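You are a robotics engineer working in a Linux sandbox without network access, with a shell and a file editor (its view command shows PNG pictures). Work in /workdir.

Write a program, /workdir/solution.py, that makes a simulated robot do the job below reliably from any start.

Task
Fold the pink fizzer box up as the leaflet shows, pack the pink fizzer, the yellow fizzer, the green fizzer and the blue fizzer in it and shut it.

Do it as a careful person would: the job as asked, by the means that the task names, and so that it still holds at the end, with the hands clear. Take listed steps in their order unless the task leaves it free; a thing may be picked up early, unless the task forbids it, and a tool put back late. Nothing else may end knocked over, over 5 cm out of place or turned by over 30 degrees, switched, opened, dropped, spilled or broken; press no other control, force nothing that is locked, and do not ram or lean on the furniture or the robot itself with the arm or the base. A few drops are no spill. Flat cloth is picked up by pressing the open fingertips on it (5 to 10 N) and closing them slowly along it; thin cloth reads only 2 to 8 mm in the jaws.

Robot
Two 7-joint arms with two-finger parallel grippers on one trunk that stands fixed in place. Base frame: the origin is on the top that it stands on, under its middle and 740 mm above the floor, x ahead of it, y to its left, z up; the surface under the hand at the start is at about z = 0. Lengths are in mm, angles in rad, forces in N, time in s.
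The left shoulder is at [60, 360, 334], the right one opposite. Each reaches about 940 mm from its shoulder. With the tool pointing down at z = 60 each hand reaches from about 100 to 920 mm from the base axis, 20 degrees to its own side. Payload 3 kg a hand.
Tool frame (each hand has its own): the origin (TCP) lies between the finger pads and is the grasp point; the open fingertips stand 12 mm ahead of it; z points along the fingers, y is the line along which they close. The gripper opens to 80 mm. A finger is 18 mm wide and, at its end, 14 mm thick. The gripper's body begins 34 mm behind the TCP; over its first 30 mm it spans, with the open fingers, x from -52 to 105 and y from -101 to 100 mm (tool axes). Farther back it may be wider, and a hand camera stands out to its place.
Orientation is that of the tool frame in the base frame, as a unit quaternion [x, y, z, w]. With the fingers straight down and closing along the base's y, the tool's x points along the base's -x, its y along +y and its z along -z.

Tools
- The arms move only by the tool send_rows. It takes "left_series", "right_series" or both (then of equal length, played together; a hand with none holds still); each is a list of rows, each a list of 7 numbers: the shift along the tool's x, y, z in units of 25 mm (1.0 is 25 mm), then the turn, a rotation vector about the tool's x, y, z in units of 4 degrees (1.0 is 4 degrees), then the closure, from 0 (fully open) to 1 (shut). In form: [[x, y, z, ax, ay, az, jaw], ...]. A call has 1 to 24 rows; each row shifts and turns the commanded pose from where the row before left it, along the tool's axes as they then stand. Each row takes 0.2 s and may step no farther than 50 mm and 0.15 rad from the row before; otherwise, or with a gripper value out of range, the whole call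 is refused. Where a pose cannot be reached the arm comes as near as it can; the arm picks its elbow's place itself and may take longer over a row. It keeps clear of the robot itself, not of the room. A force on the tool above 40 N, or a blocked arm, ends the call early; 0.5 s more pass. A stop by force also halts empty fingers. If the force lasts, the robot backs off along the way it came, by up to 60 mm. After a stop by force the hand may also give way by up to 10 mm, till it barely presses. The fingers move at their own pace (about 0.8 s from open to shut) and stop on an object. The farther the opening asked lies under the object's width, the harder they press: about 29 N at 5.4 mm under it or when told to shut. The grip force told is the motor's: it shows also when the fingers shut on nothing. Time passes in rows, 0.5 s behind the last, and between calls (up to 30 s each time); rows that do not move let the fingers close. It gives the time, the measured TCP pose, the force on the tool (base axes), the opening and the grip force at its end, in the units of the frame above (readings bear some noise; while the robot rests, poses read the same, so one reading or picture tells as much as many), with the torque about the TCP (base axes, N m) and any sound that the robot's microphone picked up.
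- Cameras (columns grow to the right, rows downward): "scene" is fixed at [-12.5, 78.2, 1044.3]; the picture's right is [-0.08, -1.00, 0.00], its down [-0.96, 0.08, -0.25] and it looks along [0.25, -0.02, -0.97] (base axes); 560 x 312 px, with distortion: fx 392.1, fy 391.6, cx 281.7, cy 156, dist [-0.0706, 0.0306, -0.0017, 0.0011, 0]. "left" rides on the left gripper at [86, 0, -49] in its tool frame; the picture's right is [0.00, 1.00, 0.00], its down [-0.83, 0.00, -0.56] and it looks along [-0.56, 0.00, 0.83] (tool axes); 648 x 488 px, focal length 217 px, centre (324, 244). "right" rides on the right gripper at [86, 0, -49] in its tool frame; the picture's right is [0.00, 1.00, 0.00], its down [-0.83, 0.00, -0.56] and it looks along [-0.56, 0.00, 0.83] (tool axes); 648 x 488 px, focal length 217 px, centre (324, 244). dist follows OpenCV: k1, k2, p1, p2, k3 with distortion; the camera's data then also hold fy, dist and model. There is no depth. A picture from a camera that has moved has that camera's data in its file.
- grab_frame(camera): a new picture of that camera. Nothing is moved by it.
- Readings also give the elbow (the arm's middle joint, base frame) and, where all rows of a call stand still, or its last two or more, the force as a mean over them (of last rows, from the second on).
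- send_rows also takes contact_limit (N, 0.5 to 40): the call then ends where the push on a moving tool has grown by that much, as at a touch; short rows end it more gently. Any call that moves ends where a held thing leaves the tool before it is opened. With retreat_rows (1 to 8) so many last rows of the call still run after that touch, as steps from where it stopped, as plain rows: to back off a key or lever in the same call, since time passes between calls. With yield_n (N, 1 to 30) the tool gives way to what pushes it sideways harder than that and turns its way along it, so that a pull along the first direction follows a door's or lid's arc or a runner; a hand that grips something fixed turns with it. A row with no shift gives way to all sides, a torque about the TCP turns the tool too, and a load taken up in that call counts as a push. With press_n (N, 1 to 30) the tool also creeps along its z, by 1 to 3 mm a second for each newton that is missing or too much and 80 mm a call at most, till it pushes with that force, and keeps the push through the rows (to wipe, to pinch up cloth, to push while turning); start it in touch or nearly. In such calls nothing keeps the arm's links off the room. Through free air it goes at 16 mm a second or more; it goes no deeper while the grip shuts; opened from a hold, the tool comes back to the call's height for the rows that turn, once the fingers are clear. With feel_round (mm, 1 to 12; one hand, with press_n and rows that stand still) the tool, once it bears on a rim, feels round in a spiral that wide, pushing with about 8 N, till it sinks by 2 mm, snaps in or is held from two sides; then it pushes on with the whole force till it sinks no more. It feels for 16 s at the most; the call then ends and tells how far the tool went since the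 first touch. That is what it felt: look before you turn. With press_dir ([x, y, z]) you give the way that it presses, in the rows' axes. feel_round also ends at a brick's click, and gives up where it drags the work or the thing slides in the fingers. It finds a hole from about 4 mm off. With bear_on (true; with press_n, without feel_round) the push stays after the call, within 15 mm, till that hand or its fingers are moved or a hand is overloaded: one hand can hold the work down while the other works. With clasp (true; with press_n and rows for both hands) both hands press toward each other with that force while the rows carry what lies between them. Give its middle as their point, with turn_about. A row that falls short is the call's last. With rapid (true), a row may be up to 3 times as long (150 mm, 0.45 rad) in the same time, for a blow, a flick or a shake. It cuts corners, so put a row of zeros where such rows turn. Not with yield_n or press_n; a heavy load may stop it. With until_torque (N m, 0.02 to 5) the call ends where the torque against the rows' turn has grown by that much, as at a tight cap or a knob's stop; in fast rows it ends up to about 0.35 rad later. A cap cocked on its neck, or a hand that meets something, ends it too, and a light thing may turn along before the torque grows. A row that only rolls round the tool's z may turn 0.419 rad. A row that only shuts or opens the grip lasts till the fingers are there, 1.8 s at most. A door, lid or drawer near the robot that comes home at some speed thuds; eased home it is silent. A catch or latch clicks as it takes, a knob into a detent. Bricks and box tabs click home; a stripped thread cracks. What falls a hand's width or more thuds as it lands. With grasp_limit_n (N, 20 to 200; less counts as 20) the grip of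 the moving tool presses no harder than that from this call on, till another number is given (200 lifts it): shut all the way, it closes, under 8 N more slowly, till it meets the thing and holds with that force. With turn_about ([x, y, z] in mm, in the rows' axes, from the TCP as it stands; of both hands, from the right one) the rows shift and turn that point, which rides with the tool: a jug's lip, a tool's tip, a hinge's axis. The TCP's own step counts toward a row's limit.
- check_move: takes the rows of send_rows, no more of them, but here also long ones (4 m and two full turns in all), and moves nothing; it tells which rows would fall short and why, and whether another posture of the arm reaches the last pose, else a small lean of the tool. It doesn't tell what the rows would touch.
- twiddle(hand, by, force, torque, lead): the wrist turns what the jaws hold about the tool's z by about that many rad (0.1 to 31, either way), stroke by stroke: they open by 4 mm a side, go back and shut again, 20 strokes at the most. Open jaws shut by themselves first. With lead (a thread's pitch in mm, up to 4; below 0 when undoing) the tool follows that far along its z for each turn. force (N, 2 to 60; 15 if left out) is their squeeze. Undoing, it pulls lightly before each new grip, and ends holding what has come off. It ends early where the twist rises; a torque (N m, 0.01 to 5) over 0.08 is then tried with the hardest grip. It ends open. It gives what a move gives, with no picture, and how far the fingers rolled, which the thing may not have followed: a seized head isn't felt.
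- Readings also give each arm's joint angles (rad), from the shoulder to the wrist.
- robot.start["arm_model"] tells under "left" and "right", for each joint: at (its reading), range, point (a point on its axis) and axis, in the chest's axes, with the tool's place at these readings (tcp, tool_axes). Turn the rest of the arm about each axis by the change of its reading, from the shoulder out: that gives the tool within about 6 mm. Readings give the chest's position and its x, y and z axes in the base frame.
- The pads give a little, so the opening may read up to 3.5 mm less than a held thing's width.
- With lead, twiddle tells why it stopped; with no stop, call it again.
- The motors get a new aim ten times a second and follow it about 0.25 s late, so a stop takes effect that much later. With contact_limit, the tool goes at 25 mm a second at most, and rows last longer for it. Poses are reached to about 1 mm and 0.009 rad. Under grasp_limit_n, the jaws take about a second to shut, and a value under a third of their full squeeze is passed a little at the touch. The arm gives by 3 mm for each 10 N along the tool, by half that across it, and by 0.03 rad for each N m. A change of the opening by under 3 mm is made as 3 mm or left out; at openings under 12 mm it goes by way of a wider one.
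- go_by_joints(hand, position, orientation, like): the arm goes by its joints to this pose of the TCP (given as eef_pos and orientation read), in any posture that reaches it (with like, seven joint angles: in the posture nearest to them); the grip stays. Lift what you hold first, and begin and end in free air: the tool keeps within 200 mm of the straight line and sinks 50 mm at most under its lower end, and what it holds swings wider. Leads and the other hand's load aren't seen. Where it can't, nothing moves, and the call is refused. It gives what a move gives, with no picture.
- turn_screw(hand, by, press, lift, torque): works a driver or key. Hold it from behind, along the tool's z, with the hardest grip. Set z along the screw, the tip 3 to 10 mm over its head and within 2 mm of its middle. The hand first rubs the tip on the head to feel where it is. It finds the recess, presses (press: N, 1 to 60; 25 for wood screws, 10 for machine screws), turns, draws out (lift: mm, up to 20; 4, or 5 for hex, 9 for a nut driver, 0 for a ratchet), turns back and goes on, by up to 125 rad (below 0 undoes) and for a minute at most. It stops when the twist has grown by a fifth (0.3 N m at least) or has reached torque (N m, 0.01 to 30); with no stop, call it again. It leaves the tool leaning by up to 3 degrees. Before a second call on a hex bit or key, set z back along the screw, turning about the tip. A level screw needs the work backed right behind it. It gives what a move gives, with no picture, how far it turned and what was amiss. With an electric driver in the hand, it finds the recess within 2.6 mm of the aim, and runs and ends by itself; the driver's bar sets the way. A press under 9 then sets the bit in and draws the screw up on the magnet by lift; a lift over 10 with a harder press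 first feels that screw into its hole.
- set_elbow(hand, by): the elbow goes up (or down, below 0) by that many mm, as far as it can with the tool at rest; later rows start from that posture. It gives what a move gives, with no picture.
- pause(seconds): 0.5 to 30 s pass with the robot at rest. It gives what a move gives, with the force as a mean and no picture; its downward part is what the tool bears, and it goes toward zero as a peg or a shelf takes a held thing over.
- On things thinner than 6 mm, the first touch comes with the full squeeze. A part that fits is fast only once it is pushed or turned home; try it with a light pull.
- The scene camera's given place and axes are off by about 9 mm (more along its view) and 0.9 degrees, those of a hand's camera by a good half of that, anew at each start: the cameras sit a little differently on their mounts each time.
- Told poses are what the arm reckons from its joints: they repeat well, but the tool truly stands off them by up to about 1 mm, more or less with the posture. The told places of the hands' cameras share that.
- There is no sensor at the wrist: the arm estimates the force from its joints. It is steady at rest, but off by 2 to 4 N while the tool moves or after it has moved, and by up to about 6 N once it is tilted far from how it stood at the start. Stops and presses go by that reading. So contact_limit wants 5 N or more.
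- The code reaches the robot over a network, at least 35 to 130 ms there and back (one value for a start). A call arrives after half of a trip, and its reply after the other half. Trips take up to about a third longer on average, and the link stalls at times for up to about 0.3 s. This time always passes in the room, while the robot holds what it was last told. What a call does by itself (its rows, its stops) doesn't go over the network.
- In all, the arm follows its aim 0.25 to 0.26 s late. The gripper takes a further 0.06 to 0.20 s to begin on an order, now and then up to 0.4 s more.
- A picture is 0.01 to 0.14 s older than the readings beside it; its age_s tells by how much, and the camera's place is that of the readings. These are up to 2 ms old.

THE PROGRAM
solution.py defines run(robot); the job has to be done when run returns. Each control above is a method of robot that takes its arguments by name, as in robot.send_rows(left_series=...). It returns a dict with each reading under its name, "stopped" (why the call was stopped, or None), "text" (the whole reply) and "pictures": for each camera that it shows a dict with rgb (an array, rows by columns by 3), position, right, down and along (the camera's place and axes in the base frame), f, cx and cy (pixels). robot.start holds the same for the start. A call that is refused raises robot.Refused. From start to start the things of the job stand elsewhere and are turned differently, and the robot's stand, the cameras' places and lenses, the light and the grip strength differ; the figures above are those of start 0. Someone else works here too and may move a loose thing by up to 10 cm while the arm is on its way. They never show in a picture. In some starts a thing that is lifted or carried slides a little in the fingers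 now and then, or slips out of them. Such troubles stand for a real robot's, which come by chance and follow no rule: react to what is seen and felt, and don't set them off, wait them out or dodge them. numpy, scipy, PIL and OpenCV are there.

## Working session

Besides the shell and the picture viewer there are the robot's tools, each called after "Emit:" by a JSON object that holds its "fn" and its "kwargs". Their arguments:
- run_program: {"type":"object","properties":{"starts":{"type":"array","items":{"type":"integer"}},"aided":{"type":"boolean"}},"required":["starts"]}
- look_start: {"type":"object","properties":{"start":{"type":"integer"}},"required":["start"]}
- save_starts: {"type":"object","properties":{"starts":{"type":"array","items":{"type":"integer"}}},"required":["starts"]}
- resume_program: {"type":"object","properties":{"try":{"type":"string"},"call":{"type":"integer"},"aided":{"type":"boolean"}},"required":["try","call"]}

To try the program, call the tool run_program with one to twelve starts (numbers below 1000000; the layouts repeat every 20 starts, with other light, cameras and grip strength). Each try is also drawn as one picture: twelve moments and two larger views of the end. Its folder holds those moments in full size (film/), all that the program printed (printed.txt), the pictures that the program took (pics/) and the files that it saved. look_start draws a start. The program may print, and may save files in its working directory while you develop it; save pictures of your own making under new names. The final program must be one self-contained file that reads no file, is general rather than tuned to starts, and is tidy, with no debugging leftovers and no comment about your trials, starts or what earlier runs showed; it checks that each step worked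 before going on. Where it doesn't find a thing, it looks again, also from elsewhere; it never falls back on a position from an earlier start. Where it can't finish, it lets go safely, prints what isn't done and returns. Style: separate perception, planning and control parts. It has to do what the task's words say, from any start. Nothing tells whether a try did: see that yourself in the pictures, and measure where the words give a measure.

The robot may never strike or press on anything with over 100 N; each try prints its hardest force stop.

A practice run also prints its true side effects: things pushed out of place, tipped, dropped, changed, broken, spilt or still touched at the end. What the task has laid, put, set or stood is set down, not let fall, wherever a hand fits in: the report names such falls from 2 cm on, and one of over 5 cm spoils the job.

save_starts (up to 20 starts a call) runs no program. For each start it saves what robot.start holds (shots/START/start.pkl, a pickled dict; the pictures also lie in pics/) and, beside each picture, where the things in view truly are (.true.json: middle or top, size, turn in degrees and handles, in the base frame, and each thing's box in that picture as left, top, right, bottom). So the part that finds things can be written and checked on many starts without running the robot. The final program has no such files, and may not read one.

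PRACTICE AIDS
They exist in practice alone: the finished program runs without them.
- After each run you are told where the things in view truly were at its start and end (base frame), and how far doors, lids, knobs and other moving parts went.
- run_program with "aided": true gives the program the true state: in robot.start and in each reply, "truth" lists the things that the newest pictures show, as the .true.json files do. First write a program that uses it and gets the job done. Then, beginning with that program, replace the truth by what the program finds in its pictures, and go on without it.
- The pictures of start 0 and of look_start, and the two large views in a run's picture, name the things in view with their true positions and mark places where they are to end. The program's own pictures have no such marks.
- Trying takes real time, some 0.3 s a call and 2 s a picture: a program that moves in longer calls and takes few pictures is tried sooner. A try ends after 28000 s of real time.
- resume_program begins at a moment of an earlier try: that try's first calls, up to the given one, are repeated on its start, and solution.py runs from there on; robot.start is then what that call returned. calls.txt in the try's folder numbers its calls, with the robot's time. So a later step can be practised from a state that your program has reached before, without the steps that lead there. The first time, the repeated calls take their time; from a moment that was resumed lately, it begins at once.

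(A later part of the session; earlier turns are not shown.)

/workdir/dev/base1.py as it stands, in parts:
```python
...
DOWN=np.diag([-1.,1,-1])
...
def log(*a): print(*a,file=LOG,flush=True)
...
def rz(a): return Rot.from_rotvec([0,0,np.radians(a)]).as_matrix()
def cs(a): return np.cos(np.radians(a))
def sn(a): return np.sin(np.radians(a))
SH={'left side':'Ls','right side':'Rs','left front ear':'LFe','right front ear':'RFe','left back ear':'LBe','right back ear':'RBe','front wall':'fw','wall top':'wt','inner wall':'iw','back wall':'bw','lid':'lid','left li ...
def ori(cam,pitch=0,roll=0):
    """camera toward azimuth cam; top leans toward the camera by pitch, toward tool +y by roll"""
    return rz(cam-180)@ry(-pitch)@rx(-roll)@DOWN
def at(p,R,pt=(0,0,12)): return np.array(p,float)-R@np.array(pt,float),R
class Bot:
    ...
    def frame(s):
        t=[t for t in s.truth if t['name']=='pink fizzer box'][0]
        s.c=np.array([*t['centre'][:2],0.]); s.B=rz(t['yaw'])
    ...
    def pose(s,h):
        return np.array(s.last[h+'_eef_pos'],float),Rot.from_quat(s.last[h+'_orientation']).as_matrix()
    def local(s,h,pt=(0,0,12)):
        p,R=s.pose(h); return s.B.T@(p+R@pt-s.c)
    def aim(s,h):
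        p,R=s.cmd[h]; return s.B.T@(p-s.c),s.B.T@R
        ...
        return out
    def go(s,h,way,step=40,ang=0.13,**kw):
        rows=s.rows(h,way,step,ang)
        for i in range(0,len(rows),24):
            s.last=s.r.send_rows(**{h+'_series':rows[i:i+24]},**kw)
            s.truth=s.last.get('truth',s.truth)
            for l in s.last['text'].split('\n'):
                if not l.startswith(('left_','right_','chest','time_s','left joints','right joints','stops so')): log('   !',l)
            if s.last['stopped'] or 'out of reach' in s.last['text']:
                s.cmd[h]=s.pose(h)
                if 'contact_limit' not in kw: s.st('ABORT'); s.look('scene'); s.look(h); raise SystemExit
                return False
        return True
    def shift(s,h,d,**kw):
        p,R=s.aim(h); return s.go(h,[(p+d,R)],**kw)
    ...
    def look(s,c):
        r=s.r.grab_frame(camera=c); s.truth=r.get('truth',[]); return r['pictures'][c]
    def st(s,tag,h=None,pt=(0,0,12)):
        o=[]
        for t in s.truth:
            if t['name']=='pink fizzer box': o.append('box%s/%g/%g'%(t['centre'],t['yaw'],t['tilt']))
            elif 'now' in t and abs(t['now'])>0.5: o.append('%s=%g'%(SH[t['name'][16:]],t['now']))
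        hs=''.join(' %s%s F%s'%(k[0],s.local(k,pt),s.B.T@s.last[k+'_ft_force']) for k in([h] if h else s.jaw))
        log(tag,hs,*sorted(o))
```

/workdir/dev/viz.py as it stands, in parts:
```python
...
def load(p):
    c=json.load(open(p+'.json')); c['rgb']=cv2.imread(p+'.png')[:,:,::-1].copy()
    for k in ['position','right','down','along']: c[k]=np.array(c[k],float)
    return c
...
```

```bash
cd /workdir && cat dev/kin.py dev/coll.py dev/pre.py dev/viz.py dev/mont.py
```

```text
SHOULDER={'left':np.array([60,360,334.]),'right':np.array([60,-360,334.])}
SIGN={'left':np.array([-1,1,-1,1,-1,1,-1.]),'right':np.ones(7)}
LIM=np.array([[-2.862,2.862],[-1.728,1.728],[-2.862,2.862],[0.105,3.037],[-2.862,2.862],[-0.576,3.124],[-3.648,2.077]])
def ik_all(h,p,R,n=120):
    sg=SIGN[h]; q7=np.linspace(*LIM[6],n)*sg[6]
    z=R[:,2]; u=np.outer(np.cos(q7),R[:,0])-np.outer(np.sin(q7),R[:,1]); a6=np.cross(z,u)
    W=p-207*z+88*u-SHOULDER[h]; L=np.linalg.norm(W,axis=1); d=W/L[:,None]
    e,f=np.hypot(82.5,316),np.hypot(82.5,384); al,be=np.arctan2(82.5,316),np.arctan2(82.5,384)
    out=[]
    with np.errstate(invalid='ignore'):
        q4=al+be+np.arccos((L*L-e*e-f*f)/(2*e*f))
        g=q4-np.arctan2(82.5+f*np.sin(q4-be),316+f*np.cos(q4-be))
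        A,B=d@z,-(d*u).sum(1)
        for s6 in(1,-1):
            q6=np.arctan2(B,A)+s6*np.arccos(np.cos(g)/np.hypot(A,B)); q6=(q6+1.5)%(2*np.pi)-1.5
            a5=np.outer(np.cos(q6),z)-np.sin(q6)[:,None]*u
            a4=np.cross(d,a5)/np.sin(g)[:,None]
            a3=np.cos(q4)[:,None]*a5-np.sin(q4)[:,None]*np.cross(a4,a5)
            q5=np.arctan2((np.cross(a4,a6)*a5).sum(1),(a4*a6).sum(1))
            for s2 in(1,-1):
                q2=s2*np.arccos(a3[:,2]); q1=np.arctan2(s2*a3[:,1],s2*a3[:,0])
                a2=np.c_[-np.sin(q1),np.cos(q1),0*q1]
                q3=np.arctan2((np.cross(a2,a4)*a3).sum(1),(a2*a4).sum(1))
                out.append(np.c_[q1,q2,q3,q4,q5,q6,q7]*sg)
    Q=np.vstack(out); Q=Q[np.isfinite(Q).all(1)]
    return Q[margin(Q)>0]
def margin(Q): return np.minimum(Q-LIM[:,0],LIM[:,1]-Q).min(-1)
PTS=np.array([[0,0,0],[0,0,0],[0,0,316],[82.5,0,316],[0,0,700],[0,0,700],[-88,0,807.]])
def frames(h,Q):
    Q=np.atleast_2d(Q)*SIGN[h]; n=len(Q); R=np.tile(np.eye(3),(n,1,1)); o=np.tile(SHOULDER[h],(n,1)); F=[]
    for i in range(7):
        if i: o=o+R@(PTS[i]-PTS[i-1])
        c,s=np.cos(Q[:,i]),np.sin(Q[:,i]); M=np.zeros((n,3,3))
        if i%2==0: M[:,0,0]=M[:,1,1]=c; M[:,1,0]=s; M[:,0,1]=-s; M[:,2,2]=1
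        else: M[:,0,0]=M[:,2,2]=c; M[:,0,2]=s; M[:,2,0]=-s; M[:,1,1]=1
        R=R@M; F.append((o,R))
    F.append((o+100*R[:,:,2],R))
    return F
def _seg(i,a,b,r,n): return [(i,np.array(a)+(np.array(b)-np.array(a))*t,r) for t in np.linspace(0,1,n)]
SPH=(_seg(2,(0,0,-190),(0,0,-80),60,3)+_seg(3,(0,-55,0),(0,55,0),60,3)+_seg(4,(0,0,-300),(0,0,-220),60,3)
 +_seg(4,(0,40,-180),(0,40,-180),48,1)+_seg(4,(0,75,-130),(0,85,-60),34,3)+_seg(4,(0,50,0),(0,80,0),52,2)
 +_seg(5,(0,0,0),(-40,0,0),50,2)+_seg(5,(-88,0,-36),(-88,0,64),46,4))
HAND=(_seg(7,(0,-62,-122),(0,-62,-122),28,1)+_seg(7,(0,-72,-60),(0,72,-60),31,7)+_seg(7,(0,-78,-80),(0,78,-80),26,7)
 +_seg(7,(-38,0,-52),(-38,0,-72),22,2)+_seg(7,(93,0,-60),(93,0,-60),22,1)+_seg(7,(45,0,-82),(70,0,-72),10,3))
def spheres(h,Q,S=None):
    S=S or SPH+HAND; F=frames(h,Q)
    return np.stack([F[i][0]+F[i][1]@(p*[1,SIGN[h][0],1]) for i,p,r in S],1),np.array([s[2] for s in S])
def gap(ql,qr):
    a,ra=spheres('left',ql); b,rb=spheres('right',qr)
    return (np.linalg.norm(a[:,None,:,None]-b[None,:,None],axis=-1)-ra[:,None]-rb).min((2,3))
def natural(h,p,R,q3=0):
    Q=ik_all(h,p,R,300); Q=Q[(abs(Q[:,4])<2.0)&(abs(Q[:,0]-.8)<1.6)]
    if not len(Q): return None
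    return Q[np.argmin(abs(Q[:,2]-q3)+.3*abs(Q[:,4]))]
exec(open('dev/base1.py').read().replace("open('log.txt','w')","None"));exec(open('dev/kin.py').read());exec(open('dev/coll.py').read())
def ev(c,fd,L,Rr):
    B=rz(fd+90);c=np.array([*c,0.])
    ql=natural('left',c+B@L[0],B@L[1]);qr=natural('right',c+B@Rr[0],B@Rr[1])
    if ql is None or qr is None: return '    --%s%s       '%('L' if ql is None else '-','R' if qr is None else '-')
    return '%4.0f %.2f %.2f |'%(gap(ql,qr)[0,0],margin(ql),margin(qr))
import cv2,numpy as np,json
def load(p):
    c=json.load(open(p+'.json')); c['rgb']=cv2.imread(p+'.png')[:,:,::-1].copy()
    for k in ['position','right','down','along']: c[k]=np.array(c[k],float)
    return c
def proj(c,P):
    d=np.asarray(P,float)-c['position']; z=d@c['along']; x=d@c['right']/z; y=d@c['down']/z
    if 'dist' in c:
        k1,k2,p1,p2,k3=c['dist']; r=x*x+y*y; g=1+k1*r+k2*r*r+k3*r**3
        x,y=x*g+2*p1*x*y+p2*(r+2*x*x),y*g+p1*(r+2*y*y)+2*p2*x*y
    return np.stack([c['cx']+c['f']*x,c['cy']+c.get('fy',c['f'])*y],-1)
def ortho(c,ctr,yaw,xr,yr,s,z=3):
    xs=np.arange(xr[0],xr[1],1/s); ys=np.arange(yr[1],yr[0],-1/s)
    X,Y=np.meshgrid(xs,ys); a=np.radians(yaw)
    P=np.stack([ctr[0]+np.cos(a)*X-np.sin(a)*Y,ctr[1]+np.sin(a)*X+np.cos(a)*Y,X*0+z],-1)
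    uv=proj(c,P).astype(np.float32)-.5
    return cv2.remap(c['rgb'],uv[...,0],uv[...,1],cv2.INTER_CUBIC)[:,:,::-1].copy()
import sys,cv2,numpy as np,glob,os
def mont(files,cols=3,w=560,out='w/a.png',flip=True):
    ims=[]
    for f in files:
        m=cv2.imread(f)
        if flip and ('left' in os.path.basename(f) or 'right' in os.path.basename(f)): m=m[::-1,::-1].copy()
        m=cv2.resize(m,(w,int(m.shape[0]*w/m.shape[1])),interpolation=cv2.INTER_AREA if w<m.shape[1] else cv2.INTER_CUBIC)
        cv2.putText(m,os.path.basename(f)[:-4],(4,16),0,0.5,(0,255,255),1); ims.append(m)
    rows=[]
    for i in range(0,len(ims),cols):
        r=ims[i:i+cols]; h=max(m.shape[0] for m in r)
        r=[np.pad(m,((0,h-m.shape[0]),(0,0),(0,0))) for m in r]+[np.zeros((h,w,3),np.uint8)]*(cols-len(r))
        rows.append(np.hstack(r))
    cv2.imwrite(out,np.vstack(rows))
if __name__=='__main__':
    mont(sys.argv[3:],int(sys.argv[1]),int(sys.argv[2]))
```

View /workdir/start0/pics/000_scene.png

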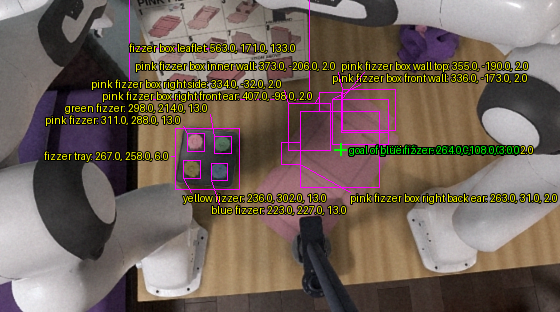

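```bash
cd /workdir && for f in e3 e4 e5; do echo "## $f"; cat dev/$f.py; done; ls w runs/005_start13 runs/014_start13; cat runs/005_start13/calls.txt | cut -c1-160; cat runs/014_start13/log.txt
```

```text
## e3
def run(robot):
    b=Bot(robot)
    log=[]
    def cam_at(c,R): return np.array(c)-R@np.array([86,0,-49.])
    def snap():
        r=robot.grab_frame(camera='left'); log.append((b.pose('right'),r['pictures']['left']))
    RL=rz(-90)@ry(-56)@DOWN
    b.go('right',[([330,-100,300],DOWN)])
    b.go('left',[([330,300,330],DOWN),(cam_at([330,190,360],RL),RL)])
    b.go('right',[([330,-45,340],DOWN)]); snap()
    b.go('right',[([330,-100,340],DOWN),([330,-100,340],rz(90)@DOWN),([330,15,350],rz(90)@DOWN)]); snap()
    # fingers close to the camera, pointing at it from below
    R=rz(90)@ry(-45)@DOWN
    b.go('right',[([330,-20,300],R),([330,80,320],R)]); snap()
    b.jaw['right']=1
    b.go('right',[([330,80,320],R)]*4); snap()
    b.go('right',[([330,0,300],R)])
    R=rx(50)@DOWN
    b.go('right',[([330,-40,280],R),([330,80,290],R)]); snap()
    pickle.dump(log,open('log.pkl','wb'))
## e4
def run(robot):
    b=Bot(robot)
    b.go('right',[([330,-200,300],rz(90)@DOWN)])
    b.go('left',[([330,200,300],rz(-90)@DOWN)])
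    b.look('scene'); b.frame()
    RH=ori(-90,10)
    b.go('left',[at([0,-50,100],RH),at([0,-50,10],RH)]); b.st('above')
    for z in [5,3,1,0]:
        b.go('left',[at([0,-50,z],RH)]); b.st('z%g'%z)
    b.go('left',[b.aim('left')]*2); b.st('still')
    R=ori(90,0,0); log(R[:,1])
    # tool +y is box +x here
    R=ori(90,0,4); A=(0,40,12)
    b.go('right',[at([132,55,100],R,A),at([132,55,8],R,A)]); b.st('above','right',A)
    for z in [3,2,1,0]:
        b.go('right',[at([132,55,z],R,A)]); b.st('z%g'%z,'right',A)
    for x in [128,126,125,124,123,122]:
        b.go('right',[at([x,55,0.7],R,A)]); b.st('x%g'%x,'right',A)
    for a in [5,10,20,30,40,50]:
        b.go('right',[at([81.5+41*cs(a),55,1+41*sn(a)],R,A)],step=3); b.st('a%g'%a,'right',A)
    b.look('right');b.look('left'); b.st('pic')
    b.shift('right',[25,0,0]); b.st('released')
    b.last=robot.pause(seconds=5); b.truth=b.last['truth']; b.st('5s')
    b.look('right'); b.st('pic')
## e5
def run(robot):
    b=Bot(robot)
    b.c=np.array([327,-59,0.]); b.B=rz(171)
    b.look('right')
    RH=ori(180,15)
    A=(-7,40,10.8)
    ang=lambda:[t for t in b.truth if t['name'].endswith('right side')][0]['now']
    b.shift('left',[0,0,15]); b.shift('right',[0,30,130])
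    b.go('left',[at([-70,0,25],RH),at([-70,0,8],RH)]); b.go('left',[at([-70,0,-1.5],RH)],step=1.5)
    for roll,push in [(2.,6),(2,8)]:
        log('---',roll,push)
        R=ry(roll)@ori(90,-36,0); y=60
        r=43.5-push
        b.go('right',[at([145,y,50],R,A),at([130,y,5],R,A)])
        b.go('right',[at([128,y,0],R,A),at([126,y,0],R,A),at([125-push,y,0],R,A)],step=1.5); b.st('push',None,A)
        for a in [2,5,8,10,12,14,16,18,20,23,26,30,35,40,45,50]:
            b.go('right',[at([81.5+r*cs(a),y,r*sn(a)],R,A)],step=1); b.st('a%g'%a,'right',A)
            if a>7 and ang()<2: break
        b.shift('right',[25,0,0]); b.st('released')
        if ang()>3: break
    b.look('scene')
runs/005_start13:
calls.txt
film
film.png
log.txt
pics
printed.txt
solution.py

runs/014_start13:
calls.txt
film
film.png
log.txt
pics
printed.txt
solution.py

w:
a.png
b.png
1 3.2 s send_rows
2 6.6 s send_rows
3 6.6 s grab_frame
4 9.4 s send_rows
5 10.2 s send_rows
6 11.0 s send_rows
7 11.8 s send_rows
8 12.5 s send_rows
9 13.5 s send_rows
10 16.4 s send_rows
11 17.2 s send_rows
12 18.0 s send_rows
13 18.8 s send_rows
14 19.5 s send_rows
15 20.3 s send_rows
16 21.2 s send_rows
17 22.0 s send_rows
18 22.7 s send_rows
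19 23.5 s send_rows
20 24.3 s send_rows
21 25.3 s send_rows
22 26.3 s send_rows
23 27.4 s send_rows
24 28.6 s send_rows
25 29.8 s send_rows
26 31.0 s send_rows
27 31.0 s grab_frame
28 31.1 s grab_frame
29 31.9 s send_rows
30 37.5 s pause
31 37.5 s grab_frame
--- 2.0 6
   ! right hand out of reach, approached as far as the arm can: row 2 (row 2: the arm would meet the other arm; short by 5.0 mm and 0.035 rad)
ABORT  l[-70.9   0.6   4.8] F[ 7.3 -7.  26.5] r[ 96.7  77.9 109.8] F[-0.1 -0.4 -1. ] box[327.0, -60.0, 2.0]/171/0
```

```bash
cd /workdir && python3 -c "
import json
for s in [13]:
    import glob
    for f in glob.glob('shots/%d/pics/*.true.json'%s)[:3]:
        print(f)
        for t in json.load(open(f)): print(t)
        print()
" | cut -c1-330 | head -60
```

```text
shots/13/pics/000_scene.true.json
time_s
things

shots/13/pics/000_right.true.json
time_s
things

shots/13/pics/000_left.true.json
time_s
things
```

```bash
cd /workdir && python3 -c "
import json
for t in json.load(open('shots/13/pics/000_right.true.json'))['things']: print(t)
" | cut -c1-400 | head -60; python3 dev/mont.py 2 700 runs/005_start13/pics/*scene.png runs/005_start13/pics/*left.png runs/005_start13/pics/*right.png; ls runs/005_start13/pics runs/005_start13/film runs/002_start0/pics
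```

```text
{'name': 'pink fizzer box', 'centre': [327.0, -59.0, 2.0], 'size': [163.0, 148.0, 3.0], 'yaw': 171.0, 'tilt': 0, 'foot_top_z': [0.0, 3.0], 'box': [92, 0, 253, 47]}
{'name': 'pink fizzer', 'centre': [332.0, 333.0, 13.0], 'size': [44.0, 44.0, 17.0], 'yaw': 94.0, 'tilt': 0, 'foot_top_z': [4.0, 21.0]}
{'name': 'pink fizzer box inside', 'top': [327.0, -61.0, 3.0], 'size': [136.0, 111.0], 'yaw': 171.0}
{'name': 'yellow fizzer', 'centre': [327.0, 409.0, 13.0], 'size': [44.0, 44.0, 17.0], 'yaw': 94.0, 'tilt': 0, 'foot_top_z': [4.0, 21.0]}
{'name': 'green fizzer', 'centre': [256.0, 328.0, 13.0], 'size': [44.0, 44.0, 17.0], 'yaw': 94.0, 'tilt': 0, 'foot_top_z': [4.0, 21.0]}
{'name': 'blue fizzer', 'centre': [251.0, 404.0, 13.0], 'size': [44.0, 44.0, 17.0], 'yaw': 94.0, 'tilt': 0, 'foot_top_z': [4.0, 21.0]}
{'name': 'fizzer box leaflet', 'centre': [599.0, 249.0, 133.0], 'size': [420.0, 193.0, 265.0], 'yaw': -88.0, 'tilt': 0, 'foot_top_z': [0.0, 265.0], 'box': [270, 134, 648, 432]}
{'name': 'pink fizzer box left front ear', 'centre': [443.0, 22.0, 2.0], 'handles': [[438.0, 44.0, 2.0]], 'moves': 'turns', 'axis': [0.99, -0.15, 0.0], 'pivot': [440.0, -5.0, 2.0], 'now': -0.0, 'shut_open': [90.0, 0.0], 'box': [249, 49, 304, 99]}
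{'name': 'pink fizzer box left side', 'centre': [429.0, -75.0, 2.0], 'moves': 'turns', 'axis': [-0.15, -0.99, 0.0], 'pivot': [407.0, -72.0, 2.0], 'now': 0.0, 'shut_open': [90.0, 0.0], 'box': [100, 14, 252, 96]}
{'name': 'pink fizzer box inner wall', 'centre': [349.0, 84.0, 2.0], 'handles': [[351.0, 97.0, 2.0]], 'moves': 'turns', 'axis': [0.99, -0.15, 0.0], 'pivot': [345.0, 63.0, 2.0], 'now': 0.0, 'shut_open': [90.0, 0.0], 'box': [301, 0, 353, 57]}
{'name': 'pink fizzer box wall top', 'centre': [345.0, 60.0, 2.0], 'moves': 'turns', 'axis': [0.99, -0.15, 0.0], 'pivot': [344.0, 56.0, 2.0], 'now': -0.0, 'shut_open': [90.0, 0.0], 'box': [295, 0, 305, 53]}
{'name': 'pink fizzer box front wall', 'centre': [341.0, 35.0, 2.0], 'moves': 'turns', 'axis': [0.99, -0.15, 0.0], 'pivot': [338.0, 14.0, 2.0], 'now': -0.0, 'shut_open': [90.0, 0.0], 'box': [251, 0, 298, 57]}
{'name': 'fizzer tray', 'centre': [292.0, 368.0, 6.0], 'size': [160.0, 160.0, 11.0], 'yaw': 94.0, 'tilt': 0, 'foot_top_z': [0.0, 11.0]}
{'name': 'pink fizzer box left back ear', 'centre': [414.0, -169.0, 2.0], 'handles': [[403.0, -186.0, 2.0]], 'moves': 'turns', 'axis': [-0.99, 0.15, 0.0], 'pivot': [419.0, -145.0, 2.0], 'now': 0.0, 'shut_open': [90.0, 0.0], 'box': [45, 7, 116, 68]}
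{'name': 'pink fizzer box right front ear', 'centre': [240.0, 53.0, 2.0], 'handles': [[247.0, 73.0, 2.0]], 'moves': 'turns', 'axis': [0.99, -0.15, 0.0], 'pivot': [235.0, 26.0, 2.0], 'now': -0.0, 'shut_open': [90.0, 0.0]}
{'name': 'pink fizzer box back wall', 'centre': [312.0, -154.0, 2.0], 'moves': 'turns', 'axis': [-0.99, 0.15, 0.0], 'pivot': [316.0, -133.0, 2.0], 'now': -0.0, 'shut_open': [90.0, 0.0], 'box': [46, 0, 96, 14]}
runs/002_start0/pics:
000_left.json
000_left.png
000_right.json
000_right.png
000_scene.json
000_scene.png
003_right.json
003_right.png
005_right.json
005_right.png
008_right.json
008_right.png
010_right.json
010_right.png
012_right.json
012_right.png
017_left.json
017_left.png
019_left.json
019_left.png
021_right.json
021_right.png
024_right.json
024_right.png
026_right.json
026_right.png
027_scene.json
027_scene.png

runs/005_start13/film:
00_0s.png
01_7s.png
02_7s.png
03_7s.png
04_12s.png
05_17s.png
06_17s.png
07_23s.png
08_29s.png
09_37s.png
10_37s.png
11_38s.png

runs/005_start13/pics:
000_left.json
000_left.png
000_right.json
000_right.png
000_scene.json
000_scene.png
004_scene.json
004_scene.png
032_right.json
032_right.png
033_left.json
033_left.png
037_right.json
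037_right.png
```

View /workdir/runs/005_start13/film.png

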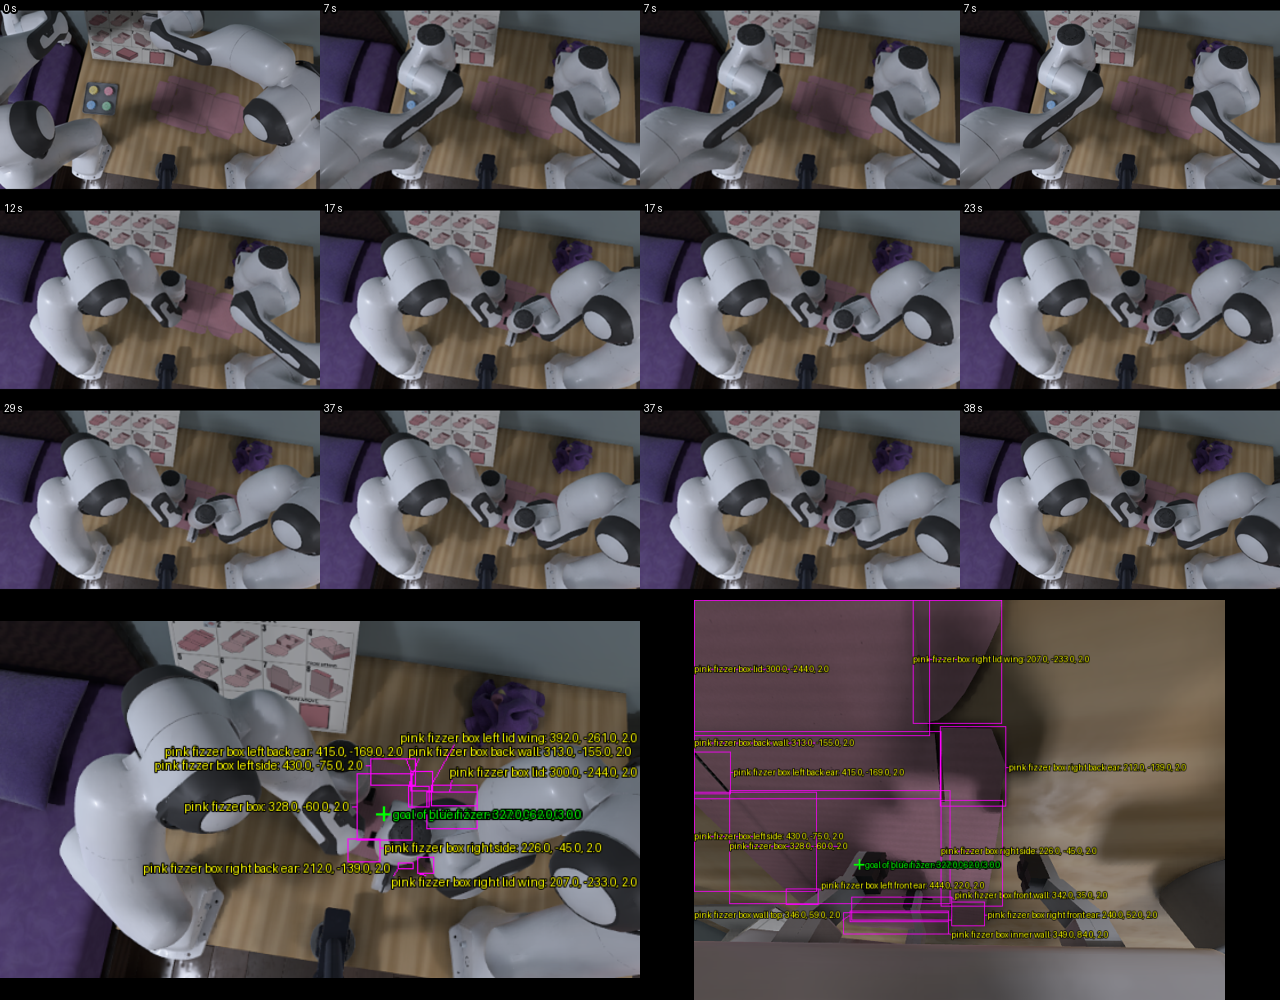

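```bash
cd /workdir && cat > dev/ops1.py <<'EOF'
K=2.8
def ang(b,n): return [t for t in b.truth if SH.get(t['name'][16:])==n][0]['now']
def U(az): return np.array([cs(az),sn(az),0.])
Z=np.array([0,0,1.])
def turn_to(b,h,p,R):
    """go to a pose, rolling the wrist the allowed way round"""
    az=lambda M:(np.degrees(np.arctan2(M[1,1],M[0,1]))+90-(90 if h=='left' else 270)+180)%360-180
    a0,a1=az(b.cmd[h][1]),az(b.B@R); p0,R0=b.aim(h)
    way=[((p0+p)/2,rz((a1-a0)/2)@R0)] if abs(a1-a0)>120 else []
    b.go(h,way+[(p,R)])
def up(b,h,z=110):
    p,R=b.aim(h); b.go(h,[(np.array([p[0],p[1],z]),R)])
def park(b,h):
    s=1 if h=='left' else -1
    up(b,h,130)
    turn_to(b,h,b.B.T@(np.array([380,s*270,200.])-b.c),b.B.T@ori(90*s))
def hold(b,h,xy,cam,pitch=0,w=80,P=25,top=3,roll=0,A=(0,0,12)):
    R=ori(cam,pitch,roll); b.jaw[h]=1-w/80
    turn_to(b,h,*at([*xy,100],R,A)); z=top+.35+5.5*abs(sn(pitch))
    b.go(h,[at([*xy,z+4],R,A)],step=25); b.go(h,[at([*xy,z-P/K],R,A)],step=1.5)
def drag(b,h,xy,cam,c,fd):
    hold(b,h,xy,cam,P=12)
    p,R=b.aim(h); b.c=np.array([*c,0.]); b.B=rz(fd+90)
    b.go(h,[(p,R)],step=10,ang=0.05); up(b,h); b.frame()
def crack(b,h,o,az,L,side,name,w=40,N=17,top=38):
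    u=U(az); o=np.array([*o,0.]); A=(0,side*w/2,12); R=ori(az+90*side,0,side*np.degrees(3.6/(w+14))); b.jaw[h]=1-w/80
    turn_to(b,h,*at(o+u*(L+5)+100*Z,R,A)); b.go(h,[at(o+u*(L+5)+5*Z,R,A)],step=25)
    push=N/K+max(0,N-7)/K
    b.go(h,[at(o+u*(L+3),R,A),at(o+u*(L-push),R,A)],step=1.5); b.st('push',None,A)
    o2=o+u*((b.local(h,A)-o)@u-L); r=L-N/K
    for a in [4,8,12,16,20,25,30,top]:
        b.go(h,[at(o2+r*(u*cs(a)+Z*sn(a)),R,A)],step=1.5); b.st('a%g'%a,h,A)
    b.shift(h,u*25,step=8); b.st('released',h,A)
EOF
cat > dev/e6.py <<'EOF'
def run(robot):
    b=Bot(robot)
    b.go('right',[([330,-260,300],rz(90)@DOWN)])
    b.go('left',[([330,260,300],rz(-90)@DOWN)])
    b.look('scene'); b.frame(); log([t['name'][16:] for t in b.truth])
    drag(b,'right',(0,30),90,(340,-20),135); b.st('dragged')
    park(b,'right')
    hold(b,'left',(-70,0),180,10); b.st('hold')
    crack(b,'right',(81.5,0),0,43.5,1,'Rs')
    up(b,'right'); park(b,'left'); b.frame()
    hold(b,'right',(68,0),0,10); b.st('hold')
    crack(b,'left',(-81.5,0),180,43.5,1,'Ls',N=14)
    up(b,'left'); up(b,'right')
EOF
cat dev/base1.py dev/ops1.py dev/e6.py > solution.py
```

```text
(no output)
```

Emit:
{"fn": "run_program", "kwargs": {"starts": [13], "aided": true}}

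```text
start 13: the program ran to its end; ended at 13 s after 9 calls; force stops 1, the hardest at 40 N; side effects: fizzer box is still touched; picture: runs/015_start13/film.png
truly, at the start (base frame, mm): pink fizzer box middle [327.0, -59.0, 2.0], turned 171.0 degrees; pink fizzer middle [332.0, 333.0, 13.0], turned 94.0 degrees; pink fizzer box inside top [327.0, -61.0, 3.0], turned 171.0 degrees; yellow fizzer middle [327.0, 409.0, 13.0], turned 94.0 degrees; green fizzer middle [256.0, 328.0, 13.0], turned 94.0 degrees; blue fizzer middle [251.0, 404.0, 13.0], turned 94.0 degrees; fizzer box leaflet middle [599.0, 249.0, 133.0], turned -88.0 degrees; pink fizzer box left front ear middle [443.0, 22.0, 2.0], turned to -0.0 degrees (shut 90.0, open 0.0); pink fizzer box left side middle [429.0, -75.0, 2.0], turned to 0.0 degrees (shut 90.0, open 0.0); pink fizzer box inner wall middle [349.0, 84.0, 2.0], turned to 0.0 degrees (shut 90.0, open 0.0); pink fizzer box wall top middle [345.0, 60.0, 2.0], turned to -0.0 degrees (shut 90.0, open 0.0); pink fizzer box front wall middle [341.0, 35.0, 2.0], turned to -0.0 degrees (shut 90.0, open 0.0); fizzer tray middle [292.0, 368.0, 6.0], turned 94.0 degrees; pink fizzer box left back ear middle [414.0, -169.0, 2.0], turned to 0.0 degrees (shut 90.0, open 0.0); pink fizzer box right front ear middle [240.0, 53.0, 2.0], turned to -0.0 degrees (shut 90.0, open 0.0); pink fizzer box back wall middle [312.0, -154.0, 2.0], turned to -0.0 degrees (shut 90.0, open 0.0)
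truly, at the end (base frame, mm): pink fizzer box middle [332.0, -52.0, 2.0], turned 174.0 degrees; pink fizzer middle [332.0, 333.0, 13.0], turned 94.0 degrees; pink fizzer box inside top [331.0, -54.0, 3.0], turned 174.0 degrees; yellow fizzer middle [327.0, 409.0, 13.0], turned 94.0 degrees; green fizzer middle [256.0, 328.0, 13.0], turned 94.0 degrees; pink fizzer box back wall middle [322.0, -148.0, 2.0], turned to 0.0 degrees (shut 90.0, open 0.0); pink fizzer box left side middle [434.0, -63.0, 2.0], turned to 0.1 degrees (shut 90.0, open 0.0); pink fizzer box right side middle [229.0, -42.0, 2.0], turned to 0.1 degrees (shut 90.0, open 0.0); pink fizzer box left back ear middle [424.0, -157.0, 2.0], turned to 0.2 degrees (shut 90.0, open 0.0); pink fizzer box front wall middle [341.0, 43.0, 2.0], turned to 0.0 degrees (shut 90.0, open 0.0); pink fizzer box right back ear middle [220.0, -136.0, 2.0], turned to 0.1 degrees (shut 90.0, open 0.0); pink fizzer box wall top middle [344.0, 68.0, 2.0], turned to -0.0 degrees (shut 90.0, open 0.0); pink fizzer box lid middle [313.0, -238.0, 2.0], turned to -0.0 degrees (shut 90.0, open 0.0); pink fizzer box left front ear middle [444.0, 35.0, 2.0], turned to 0.0 degrees (shut 90.0, open 0.0); pink fizzer box right front ear middle [239.0, 55.0, 2.0], turned to 0.0 degrees (shut 90.0, open 0.0); pink fizzer box inner wall middle [346.0, 92.0, 2.0], turned to -0.0 degrees (shut 90.0, open 0.0)
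truly, parts that move: pink fizzer box left front ear turns from 90 (shut) to 0 (open) degrees: -0 at the start, -0 to -0 on the way, 0 at the end; pink fizzer box left side turns from 90 (shut) to 0 (open) degrees: 0 at the start, 0 to 0.1 on the way, 0.1 at the end; pink fizzer box inner wall turns from 90 (shut) to 0 (open) degrees: 0 at the start, 0 to 0 on the way, -0 at the end; pink fizzer box wall top turns from 90 (shut) to 0 (open) degrees: -0 at the start, -0 to -0 on the way, -0 at the end; pink fizzer box front wall turns from 90 (shut) to 0 (open) degrees: -0 at the start, -0 to -0 on the way, 0 at the end; pink fizzer box left back ear turns from 90 (shut) to 0 (open) degrees: 0 at the start, 0 to 0.2 on the way, 0.2 at the end; pink fizzer box right front ear turns from 90 (shut) to 0 (open) degrees: -0 at the start, -0 to -0 on the way, 0 at the end; pink fizzer box back wall turns from 90 (shut) to 0 (open) degrees: -0 at the start, -0 to 0.1 on the way, 0 at the end
```

```bash
cd /workdir && cat $(ls -d runs/* | tail -1)/log.txt
```

```text
['', '', 'inside', '', '', 'lid', 'left lid wing', 'lid flap', 'back wall', '', 'left back ear', 'right lid wing', 'et', 'right back ear', 'inner wall', 'wall top']
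   ! stopped in row 6 (right hand): the force on the tool passed its limit at 40 N (the readings are from after the stop); the commanded pose is now the measured one
ABORT  l[-190.8 -204.8  288.3] F[-1.6  0.  -0.3] r[48.9 35.2  3.1] F[ 1.2 -0.5 -1.4] box[332.0, -52.0, 2.0]/174/0
```

```bash
cd /workdir && cat runs/015_start13/calls.txt && python3 - <<'EOF'
s=open('dev/base1.py').read()
s=s.replace("def go(s,h,way,step=40,ang=0.13,**kw):","def go(s,h,way,step=40,ang=0.13,soft=False,**kw):").replace("if 'contact_limit' not in kw:","if 'contact_limit' not in kw and not soft:")
open('dev/base1.py','w').write(s)
EOF
cat > dev/e7.py <<'EOF'
def run(robot):
    b=Bot(robot); b.frame(); h='right'
    sg=1
    for P,step,pn in [(6,2,0),(6,4,0),(6,8,0),(12,2,0),(12,3,0),(6,2,1),(6,4,1),(6,8,1),(10,8,1),(3,8,0)]:
        hold(b,h,(0,30),90,P=P); b.st('held',h)
        p,R=b.aim(h); t=b.last['time_s']
        ok=b.go(h,[(p+[0,sg*45,0],R)],step=step,soft=True,**({'press_n':P} if pn else {})); sg=-sg
        b.st('P%g step%g pn%d ok%d t%.1f'%(P,step,pn,ok,b.last['time_s']-t),h)
        b.cmd[h]=b.pose(h) if pn else b.cmd[h]
        up(b,h,40); log('err',b.pose(h)[0]-b.cmd[h][0]); b.cmd[h]=b.pose(h); b.frame()
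EOF
cat dev/base1.py dev/ops1.py dev/e7.py > solution.py
```

```text
1 3.2 s send_rows
2 6.4 s send_rows
3 6.4 s grab_frame
4 8.4 s send_rows
5 9.8 s send_rows
6 11.6 s send_rows
7 13.2 s send_rows
8 13.2 s grab_frame
9 13.3 s grab_frame
```

Emit:
{"fn": "resume_program", "kwargs": {"try": "015_start13", "call": 3, "aided": true}}

```text
start 13: the program ran to its end; ended at 86 s after 50 calls; force stops 3, the hardest at 40 N; side effects: none; picture: runs/016_start13/film.png
truly, at the start (base frame, mm): pink fizzer box middle [327.0, -59.0, 2.0], turned 171.0 degrees; pink fizzer middle [332.0, 333.0, 13.0], turned 94.0 degrees; pink fizzer box inside top [327.0, -61.0, 3.0], turned 171.0 degrees; yellow fizzer middle [327.0, 409.0, 13.0], turned 94.0 degrees; green fizzer middle [256.0, 328.0, 13.0], turned 94.0 degrees; blue fizzer middle [251.0, 404.0, 13.0], turned 94.0 degrees; fizzer box leaflet middle [599.0, 249.0, 133.0], turned -88.0 degrees; pink fizzer box left front ear middle [443.0, 22.0, 2.0], turned to -0.0 degrees (shut 90.0, open 0.0); pink fizzer box left side middle [429.0, -75.0, 2.0], turned to 0.0 degrees (shut 90.0, open 0.0); pink fizzer box inner wall middle [349.0, 84.0, 2.0], turned to 0.0 degrees (shut 90.0, open 0.0); pink fizzer box wall top middle [345.0, 60.0, 2.0], turned to -0.0 degrees (shut 90.0, open 0.0); pink fizzer box front wall middle [341.0, 35.0, 2.0], turned to -0.0 degrees (shut 90.0, open 0.0); fizzer tray middle [292.0, 368.0, 6.0], turned 94.0 degrees; pink fizzer box left back ear middle [414.0, -169.0, 2.0], turned to 0.0 degrees (shut 90.0, open 0.0); pink fizzer box right front ear middle [240.0, 53.0, 2.0], turned to -0.0 degrees (shut 90.0, open 0.0); pink fizzer box back wall middle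 [312.0, -154.0, 2.0], turned to -0.0 degrees (shut 90.0, open 0.0)
truly, at the end (base frame, mm): pink fizzer box middle [325.0, -108.0, 2.0], turned 173.0 degrees; pink fizzer middle [332.0, 333.0, 13.0], turned 94.0 degrees; pink fizzer box inside top [324.0, -109.0, 3.0], turned 173.0 degrees; yellow fizzer middle [327.0, 409.0, 13.0], turned 94.0 degrees; green fizzer middle [256.0, 328.0, 13.0], turned 94.0 degrees; pink fizzer box back wall middle [313.0, -203.0, 2.0], turned to 0.0 degrees (shut 90.0, open 0.0); pink fizzer box left side middle [427.0, -120.0, 2.0], turned to 0.2 degrees (shut 90.0, open 0.0); pink fizzer box right side middle [222.0, -95.0, 2.0], turned to 0.2 degrees (shut 90.0, open 0.0); pink fizzer box front wall middle [336.0, -13.0, 2.0], turned to 0.2 degrees (shut 90.0, open 0.0); pink fizzer box left back ear middle [415.0, -214.0, 2.0], turned to 0.2 degrees (shut 90.0, open 0.0); pink fizzer box right back ear middle [211.0, -190.0, 2.0], turned to 0.2 degrees (shut 90.0, open 0.0); pink fizzer box wall top middle [339.0, 12.0, 2.0], turned to 0.0 degrees (shut 90.0, open 0.0); pink fizzer box lid middle [302.0, -293.0, 2.0], turned to -0.0 degrees (shut 90.0, open 0.0); pink fizzer box left front ear middle [439.0, -23.0, 2.0], turned to 0.0 degrees (shut 90.0, open 0.0); pink fizzer box right front ear middle [234.0, 2.0, 2.0], turned to 0.0 degrees (shut 90.0, open 0.0); pink fizzer box inner wall middle [342.0, 36.0, 2.0], turned to -0.0 degrees (shut 90.0, open 0.0)
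truly, parts that move: pink fizzer box left front ear turns from 90 (shut) to 0 (open) degrees: -0 at the start, -0 to -0 on the way, 0 at the end; pink fizzer box left side turns from 90 (shut) to 0 (open) degrees: 0 at the start, 0 to 0.2 on the way, 0.2 at the end; pink fizzer box inner wall turns from 90 (shut) to 0 (open) degrees: 0 at the start, 0 to 0 on the way, -0 at the end; pink fizzer box wall top turns from 90 (shut) to 0 (open) degrees: -0 at the start, -0 to -0 on the way, 0 at the end; pink fizzer box front wall turns from 90 (shut) to 0 (open) degrees: -0 at the start, -0 to 0.2 on the way, 0.2 at the end; pink fizzer box left back ear turns from 90 (shut) to 0 (open) degrees: 0 at the start, 0 to 0.2 on the way, 0.2 at the end; pink fizzer box right front ear turns from 90 (shut) to 0 (open) degrees: -0 at the start, -0 to -0 on the way, 0 at the end; pink fizzer box back wall turns from 90 (shut) to 0 (open) degrees: -0 at the start, -0 to 0.1 on the way, 0 at the end
```

```bash
cd /workdir && cat $(ls -d runs/* | tail -1)/log.txt | cut -c1-200
```

```text
held  r[-0.4 31.2  3.2] F[1.2 0.8 7.7] box[327.0, -59.0, 2.0]/171/0
P6 step2 pn0 ok1 t5.2  r[ 0.4 76.4  3. ] F[ 2.1 -3.9  5. ] box[321.0, -94.0, 2.0]/172/0
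err [ 0.2 -2.4 -0.6]
held  r[-0.  29.8  3.3] F[1.1 3.6 4.5] box[321.0, -94.0, 2.0]/172/0
P6 step4 pn0 ok1 t3.0  r[ -0.2 -14.1   3.1] F[1.1 3.5 5.7] box[326.0, -67.0, 2.0]/172/0
err [ 0.  -0.4  0.3]
held  r[ 0.2 29.9  3. ] F[ 1.6 -0.9  7. ] box[326.0, -67.0, 2.0]/172/0
P6 step8 pn0 ok1 t1.7  r[-0.1 74.5  3.3] F[-0.7 -3.9  3.5] box[323.0, -90.0, 2.0]/173/0
err [-0.5 -0.4 -0.4]
held  r[-0.7 29.9  3.2] F[ 3.3  2.  13.2] box[323.0, -90.0, 2.0]/173/0
   ! stopped in row 20 (right hand): the force on the tool passed its limit at 40 N (the readings are from after the stop); the commanded pose is now the measured one
P12 step2 pn0 ok0 t4.6  r[-0.6 -7.2  3.1] F[1.5 0.7 0.6] box[327.0, -55.0, 2.0]/173/0
err [ 0.5 -0.6 -0.4]
held  r[ 0.1 30.   3. ] F[ 3.3  2.6 11.6] box[328.0, -55.0, 2.0]/173/0
P12 step3 pn0 ok1 t3.8  r[-0.3 71.6  3.1] F[ 2.  -4.2 11.2] box[324.0, -93.0, 2.0]/173/0
err [-0.4  0.3 -0.4]
held  r[-0.5 29.7  3.4] F[ 2.  -0.9  4.9] box[324.0, -94.0, 2.0]/173/0
P6 step2 pn1 ok1 t5.2  r[ -0.6 -15.8   3.1] F[2.2 2.6 7.4] box[328.0, -67.0, 2.0]/173/0
err [-0.6  1.1 -1.9]
held  r[-0.8 30.6  3.2] F[ 1.3 -0.7  6.9] box[328.0, -67.0, 2.0]/173/0
P6 step4 pn1 ok1 t2.9  r[-0.1 75.8  3.2] F[ 0.5 -3.3  2.5] box[326.0, -93.0, 2.0]/173/0
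err [ 0.1 -0.9 -1.5]
held  r[ 0.4 29.7  3.4] F[3.2 1.8 8.3] box[326.0, -93.0, 2.0]/173/0
   ! stopped in row 6 (right hand): the force on the tool passed its limit at 40 N (the readings are from after the stop); the commanded pose is now the measured one
P6 step8 pn1 ok0 t1.7  r[ 0.4 -0.2  3.4] F[ 1.5  0.3 -1.3] box[328.0, -81.0, 2.0]/173/0
err [ 0.4  0.1 -0. ]
held  r[ 0.3 29.9  3. ] F[ 2.7  1.3 13.9] box[328.0, -81.0, 2.0]/173/0
P10 step8 pn1 ok1 t1.8  r[ 1.1 73.3  3.2] F[ 3.6 -5.5 10.7] box[324.0, -114.0, 2.0]/173/0
err [ 0.3 -1.4 -1.9]
held  r[ 0.  30.1  3.4] F[0.9 2.  9.8] box[324.0, -114.0, 2.0]/173/0
   ! stopped in row 3 (right hand): the force on the tool passed its limit at 40 N (the readings are from after the stop); the commanded pose is now the measured one
P3 step8 pn0 ok0 t1.2  r[ 0.2 20.6  3.3] F[ 0.  -0.3  0.1] box[325.0, -108.0, 2.0]/173/0
err [ 0.7 -0.3 -0.1]
```

```bash
cd /workdir && cat > dev/lay.py <<'EOF'
import json,glob,numpy as np
def layout(s):
    T={}
    for f in glob.glob('shots/%d/pics/*.true.json'%s):
        for t in json.load(open(f))['things']: T[t['name']]=t
    return T
if __name__=='__main__':
    import cv2
    half=[(0,-167),(78,-167),(78,-128),(114,-128),(123,-109),(125,-71),(125,71),(123,102),(114,121),(80,122),(112,162),(112,235),(100,249),(77,255),(71,255),(60,290),(0,290)]
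    OUT=np.array(half+[(-x,y) for x,y in half[::-1]],float)
    ims=[]
    for s in range(20):
        T=layout(s); m=np.full((230,330,3),255,np.uint8)
        px=lambda P:np.int32(np.c_[175-P[:,1]*.28,205-P[:,0]*.28])
        def rot(a): a=np.radians(a); return np.array([[np.cos(a),-np.sin(a)],[np.sin(a),np.cos(a)]])
        o=[]
        for n,t in T.items():
            if 'size' in t and 'centre' in t:
                P=np.array([[1,1],[1,-1],[-1,-1],[-1,1]])*np.array(t['size'][:2])/2
                if n=='pink fizzer box': cv2.fillPoly(m,[px(OUT@rot(t['yaw']).T+t['centre'][:2])],(200,170,255))
                cv2.polylines(m,[px(P@rot(t['yaw']).T+t['centre'][:2])],True,(0,0,0))
                if not n.endswith('fizzer'): o.append('%s %s %d'%(n[-7:],[int(x) for x in t['centre'][:2]],t['yaw']))
        for c,r in [((45,360),100),((45,-360),100),((0,0),48)]: cv2.circle(m,tuple(int(v) for v in px(np.array([c],float))[0]),int(r*.28),(255,0,0))
        cv2.putText(m,str(s),(4,16),0,.5,(0,0,255)); m[0]=m[:,0]=128; ims.append(m); print(s,*sorted(o),sep=' | ')
    cv2.imwrite('w/a.png',np.vstack([np.hstack(ims[i:i+4]) for i in range(0,20,4)]))
EOF
python3 dev/lay.py
```

```text
0 | er tray [267, 258] 170 | leaflet [563, 171] -86 | zer box [265, -109] 48
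1 | leaflet [572, 153] -87 | zer box [313, -117] 25
2 | er tray [287, 360] 44 | leaflet [592, 205] -92 | zer box [314, -41] -126
3 | er tray [299, 243] 63 | leaflet [591, 219] -86 | zer box [323, -66] -164
4 | er tray [295, 246] -144 | leaflet [571, 227] -84 | zer box [332, -112] 158
5 | leaflet [570, 179] -92 | zer box [275, -85] -117
6 | er tray [269, 284] 141 | leaflet [547, 188] -81 | zer box [234, -74] 157
7 | er tray [369, 315] -83 | leaflet [572, 154] -90 | zer box [337, -164] 172
8 | er tray [331, 249] -116 | leaflet [579, 228] -88 | zer box [352, -74] -167
9 | er tray [296, 318] -2 | leaflet [534, 269] -84 | zer box [286, -79] 140
10 | er tray [354, 242] -67 | leaflet [604, 176] -90 | zer box [318, -70] -134
11 | er tray [383, 348] 49 | leaflet [623, 221] -90 | zer box [262, 1] -154
12 | er tray [319, 298] 137 | leaflet [560, 285] -86 | zer box [292, -33] 167
13 | er tray [292, 368] 94 | leaflet [599, 249] -88 | zer box [327, -59] 171
14 | er tray [288, 270] 165 | leaflet [573, 259] -95 | zer box [400, -108] 119
15 | zer box [282, 145] -114
16 | leaflet [604, 203] -90 | zer box [298, -110] 172
17 | er tray [360, 288] -180 | leaflet [575, 168] -92 | zer box [325, -126] 110
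18 | er tray [286, 279] -51 | leaflet [550, 192] -83 | zer box [308, -162] -124
19 | er tray [339, 335] -151 | leaflet [572, 251] -89 | zer box [261, 39] 178
```

View /workdir/w/a.png

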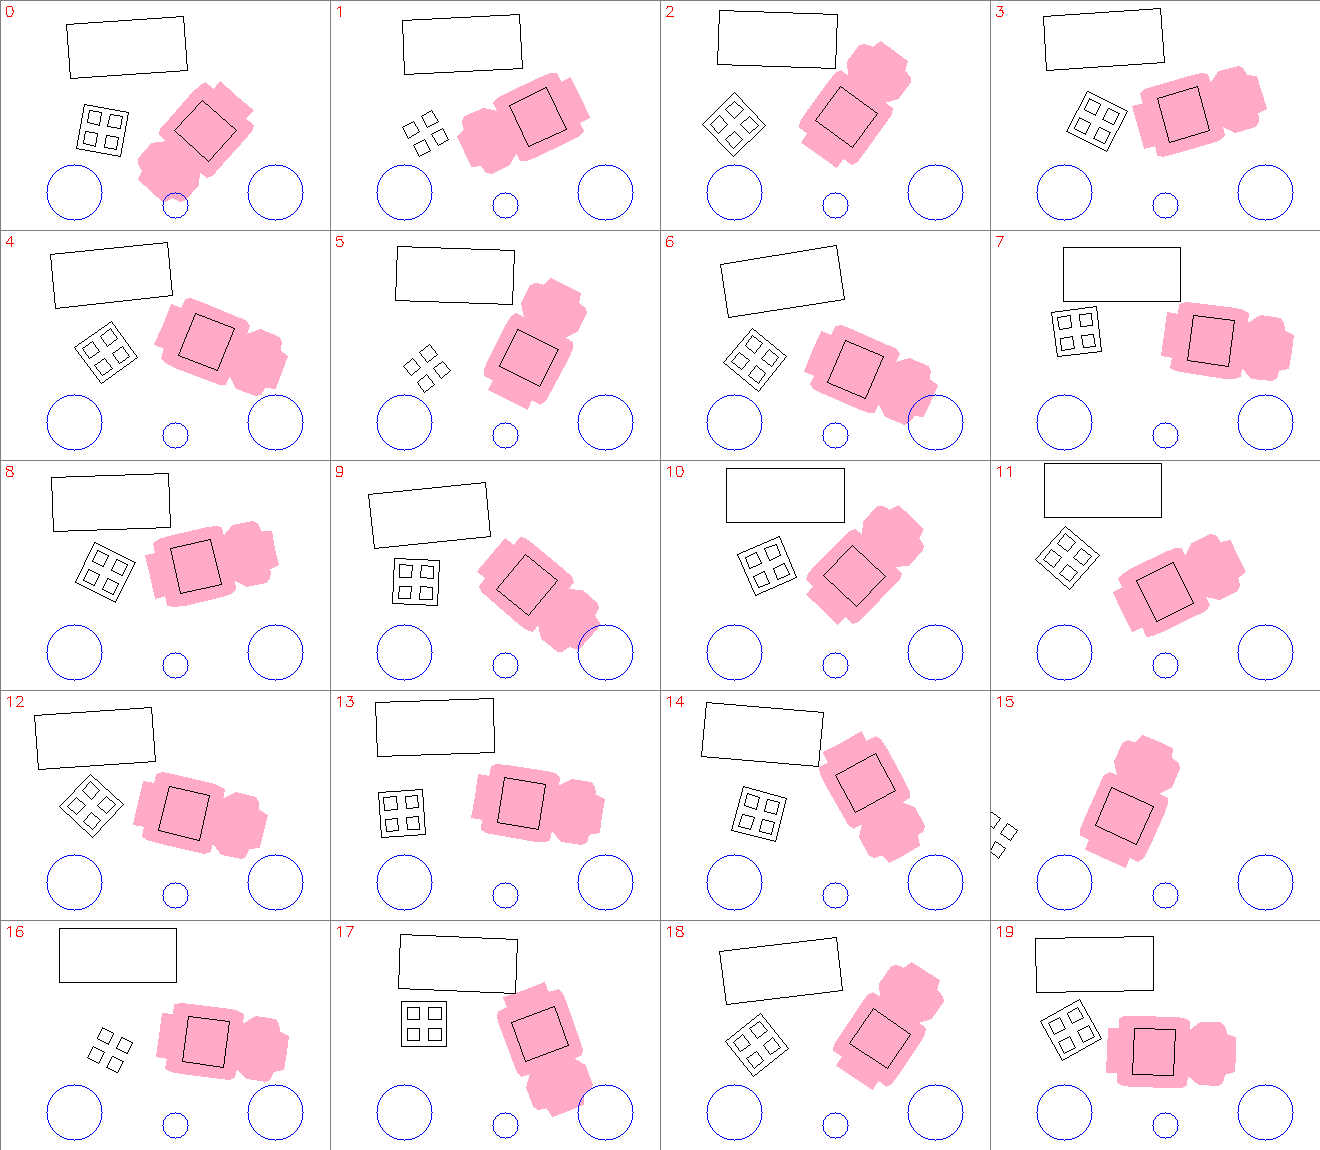

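```bash
cd /workdir && sed -i 's/b.go(h,\[(p,R)\],step=10,ang=0.05)/b.go(h,[(p,R)],step=1,ang=0.01)/' dev/ops1.py && sed -i 's/(340,-20),135/(325,-10),144/' dev/e6.py && cat dev/base1.py dev/ops1.py dev/e6.py > solution.py
```

```text
(no output)
```

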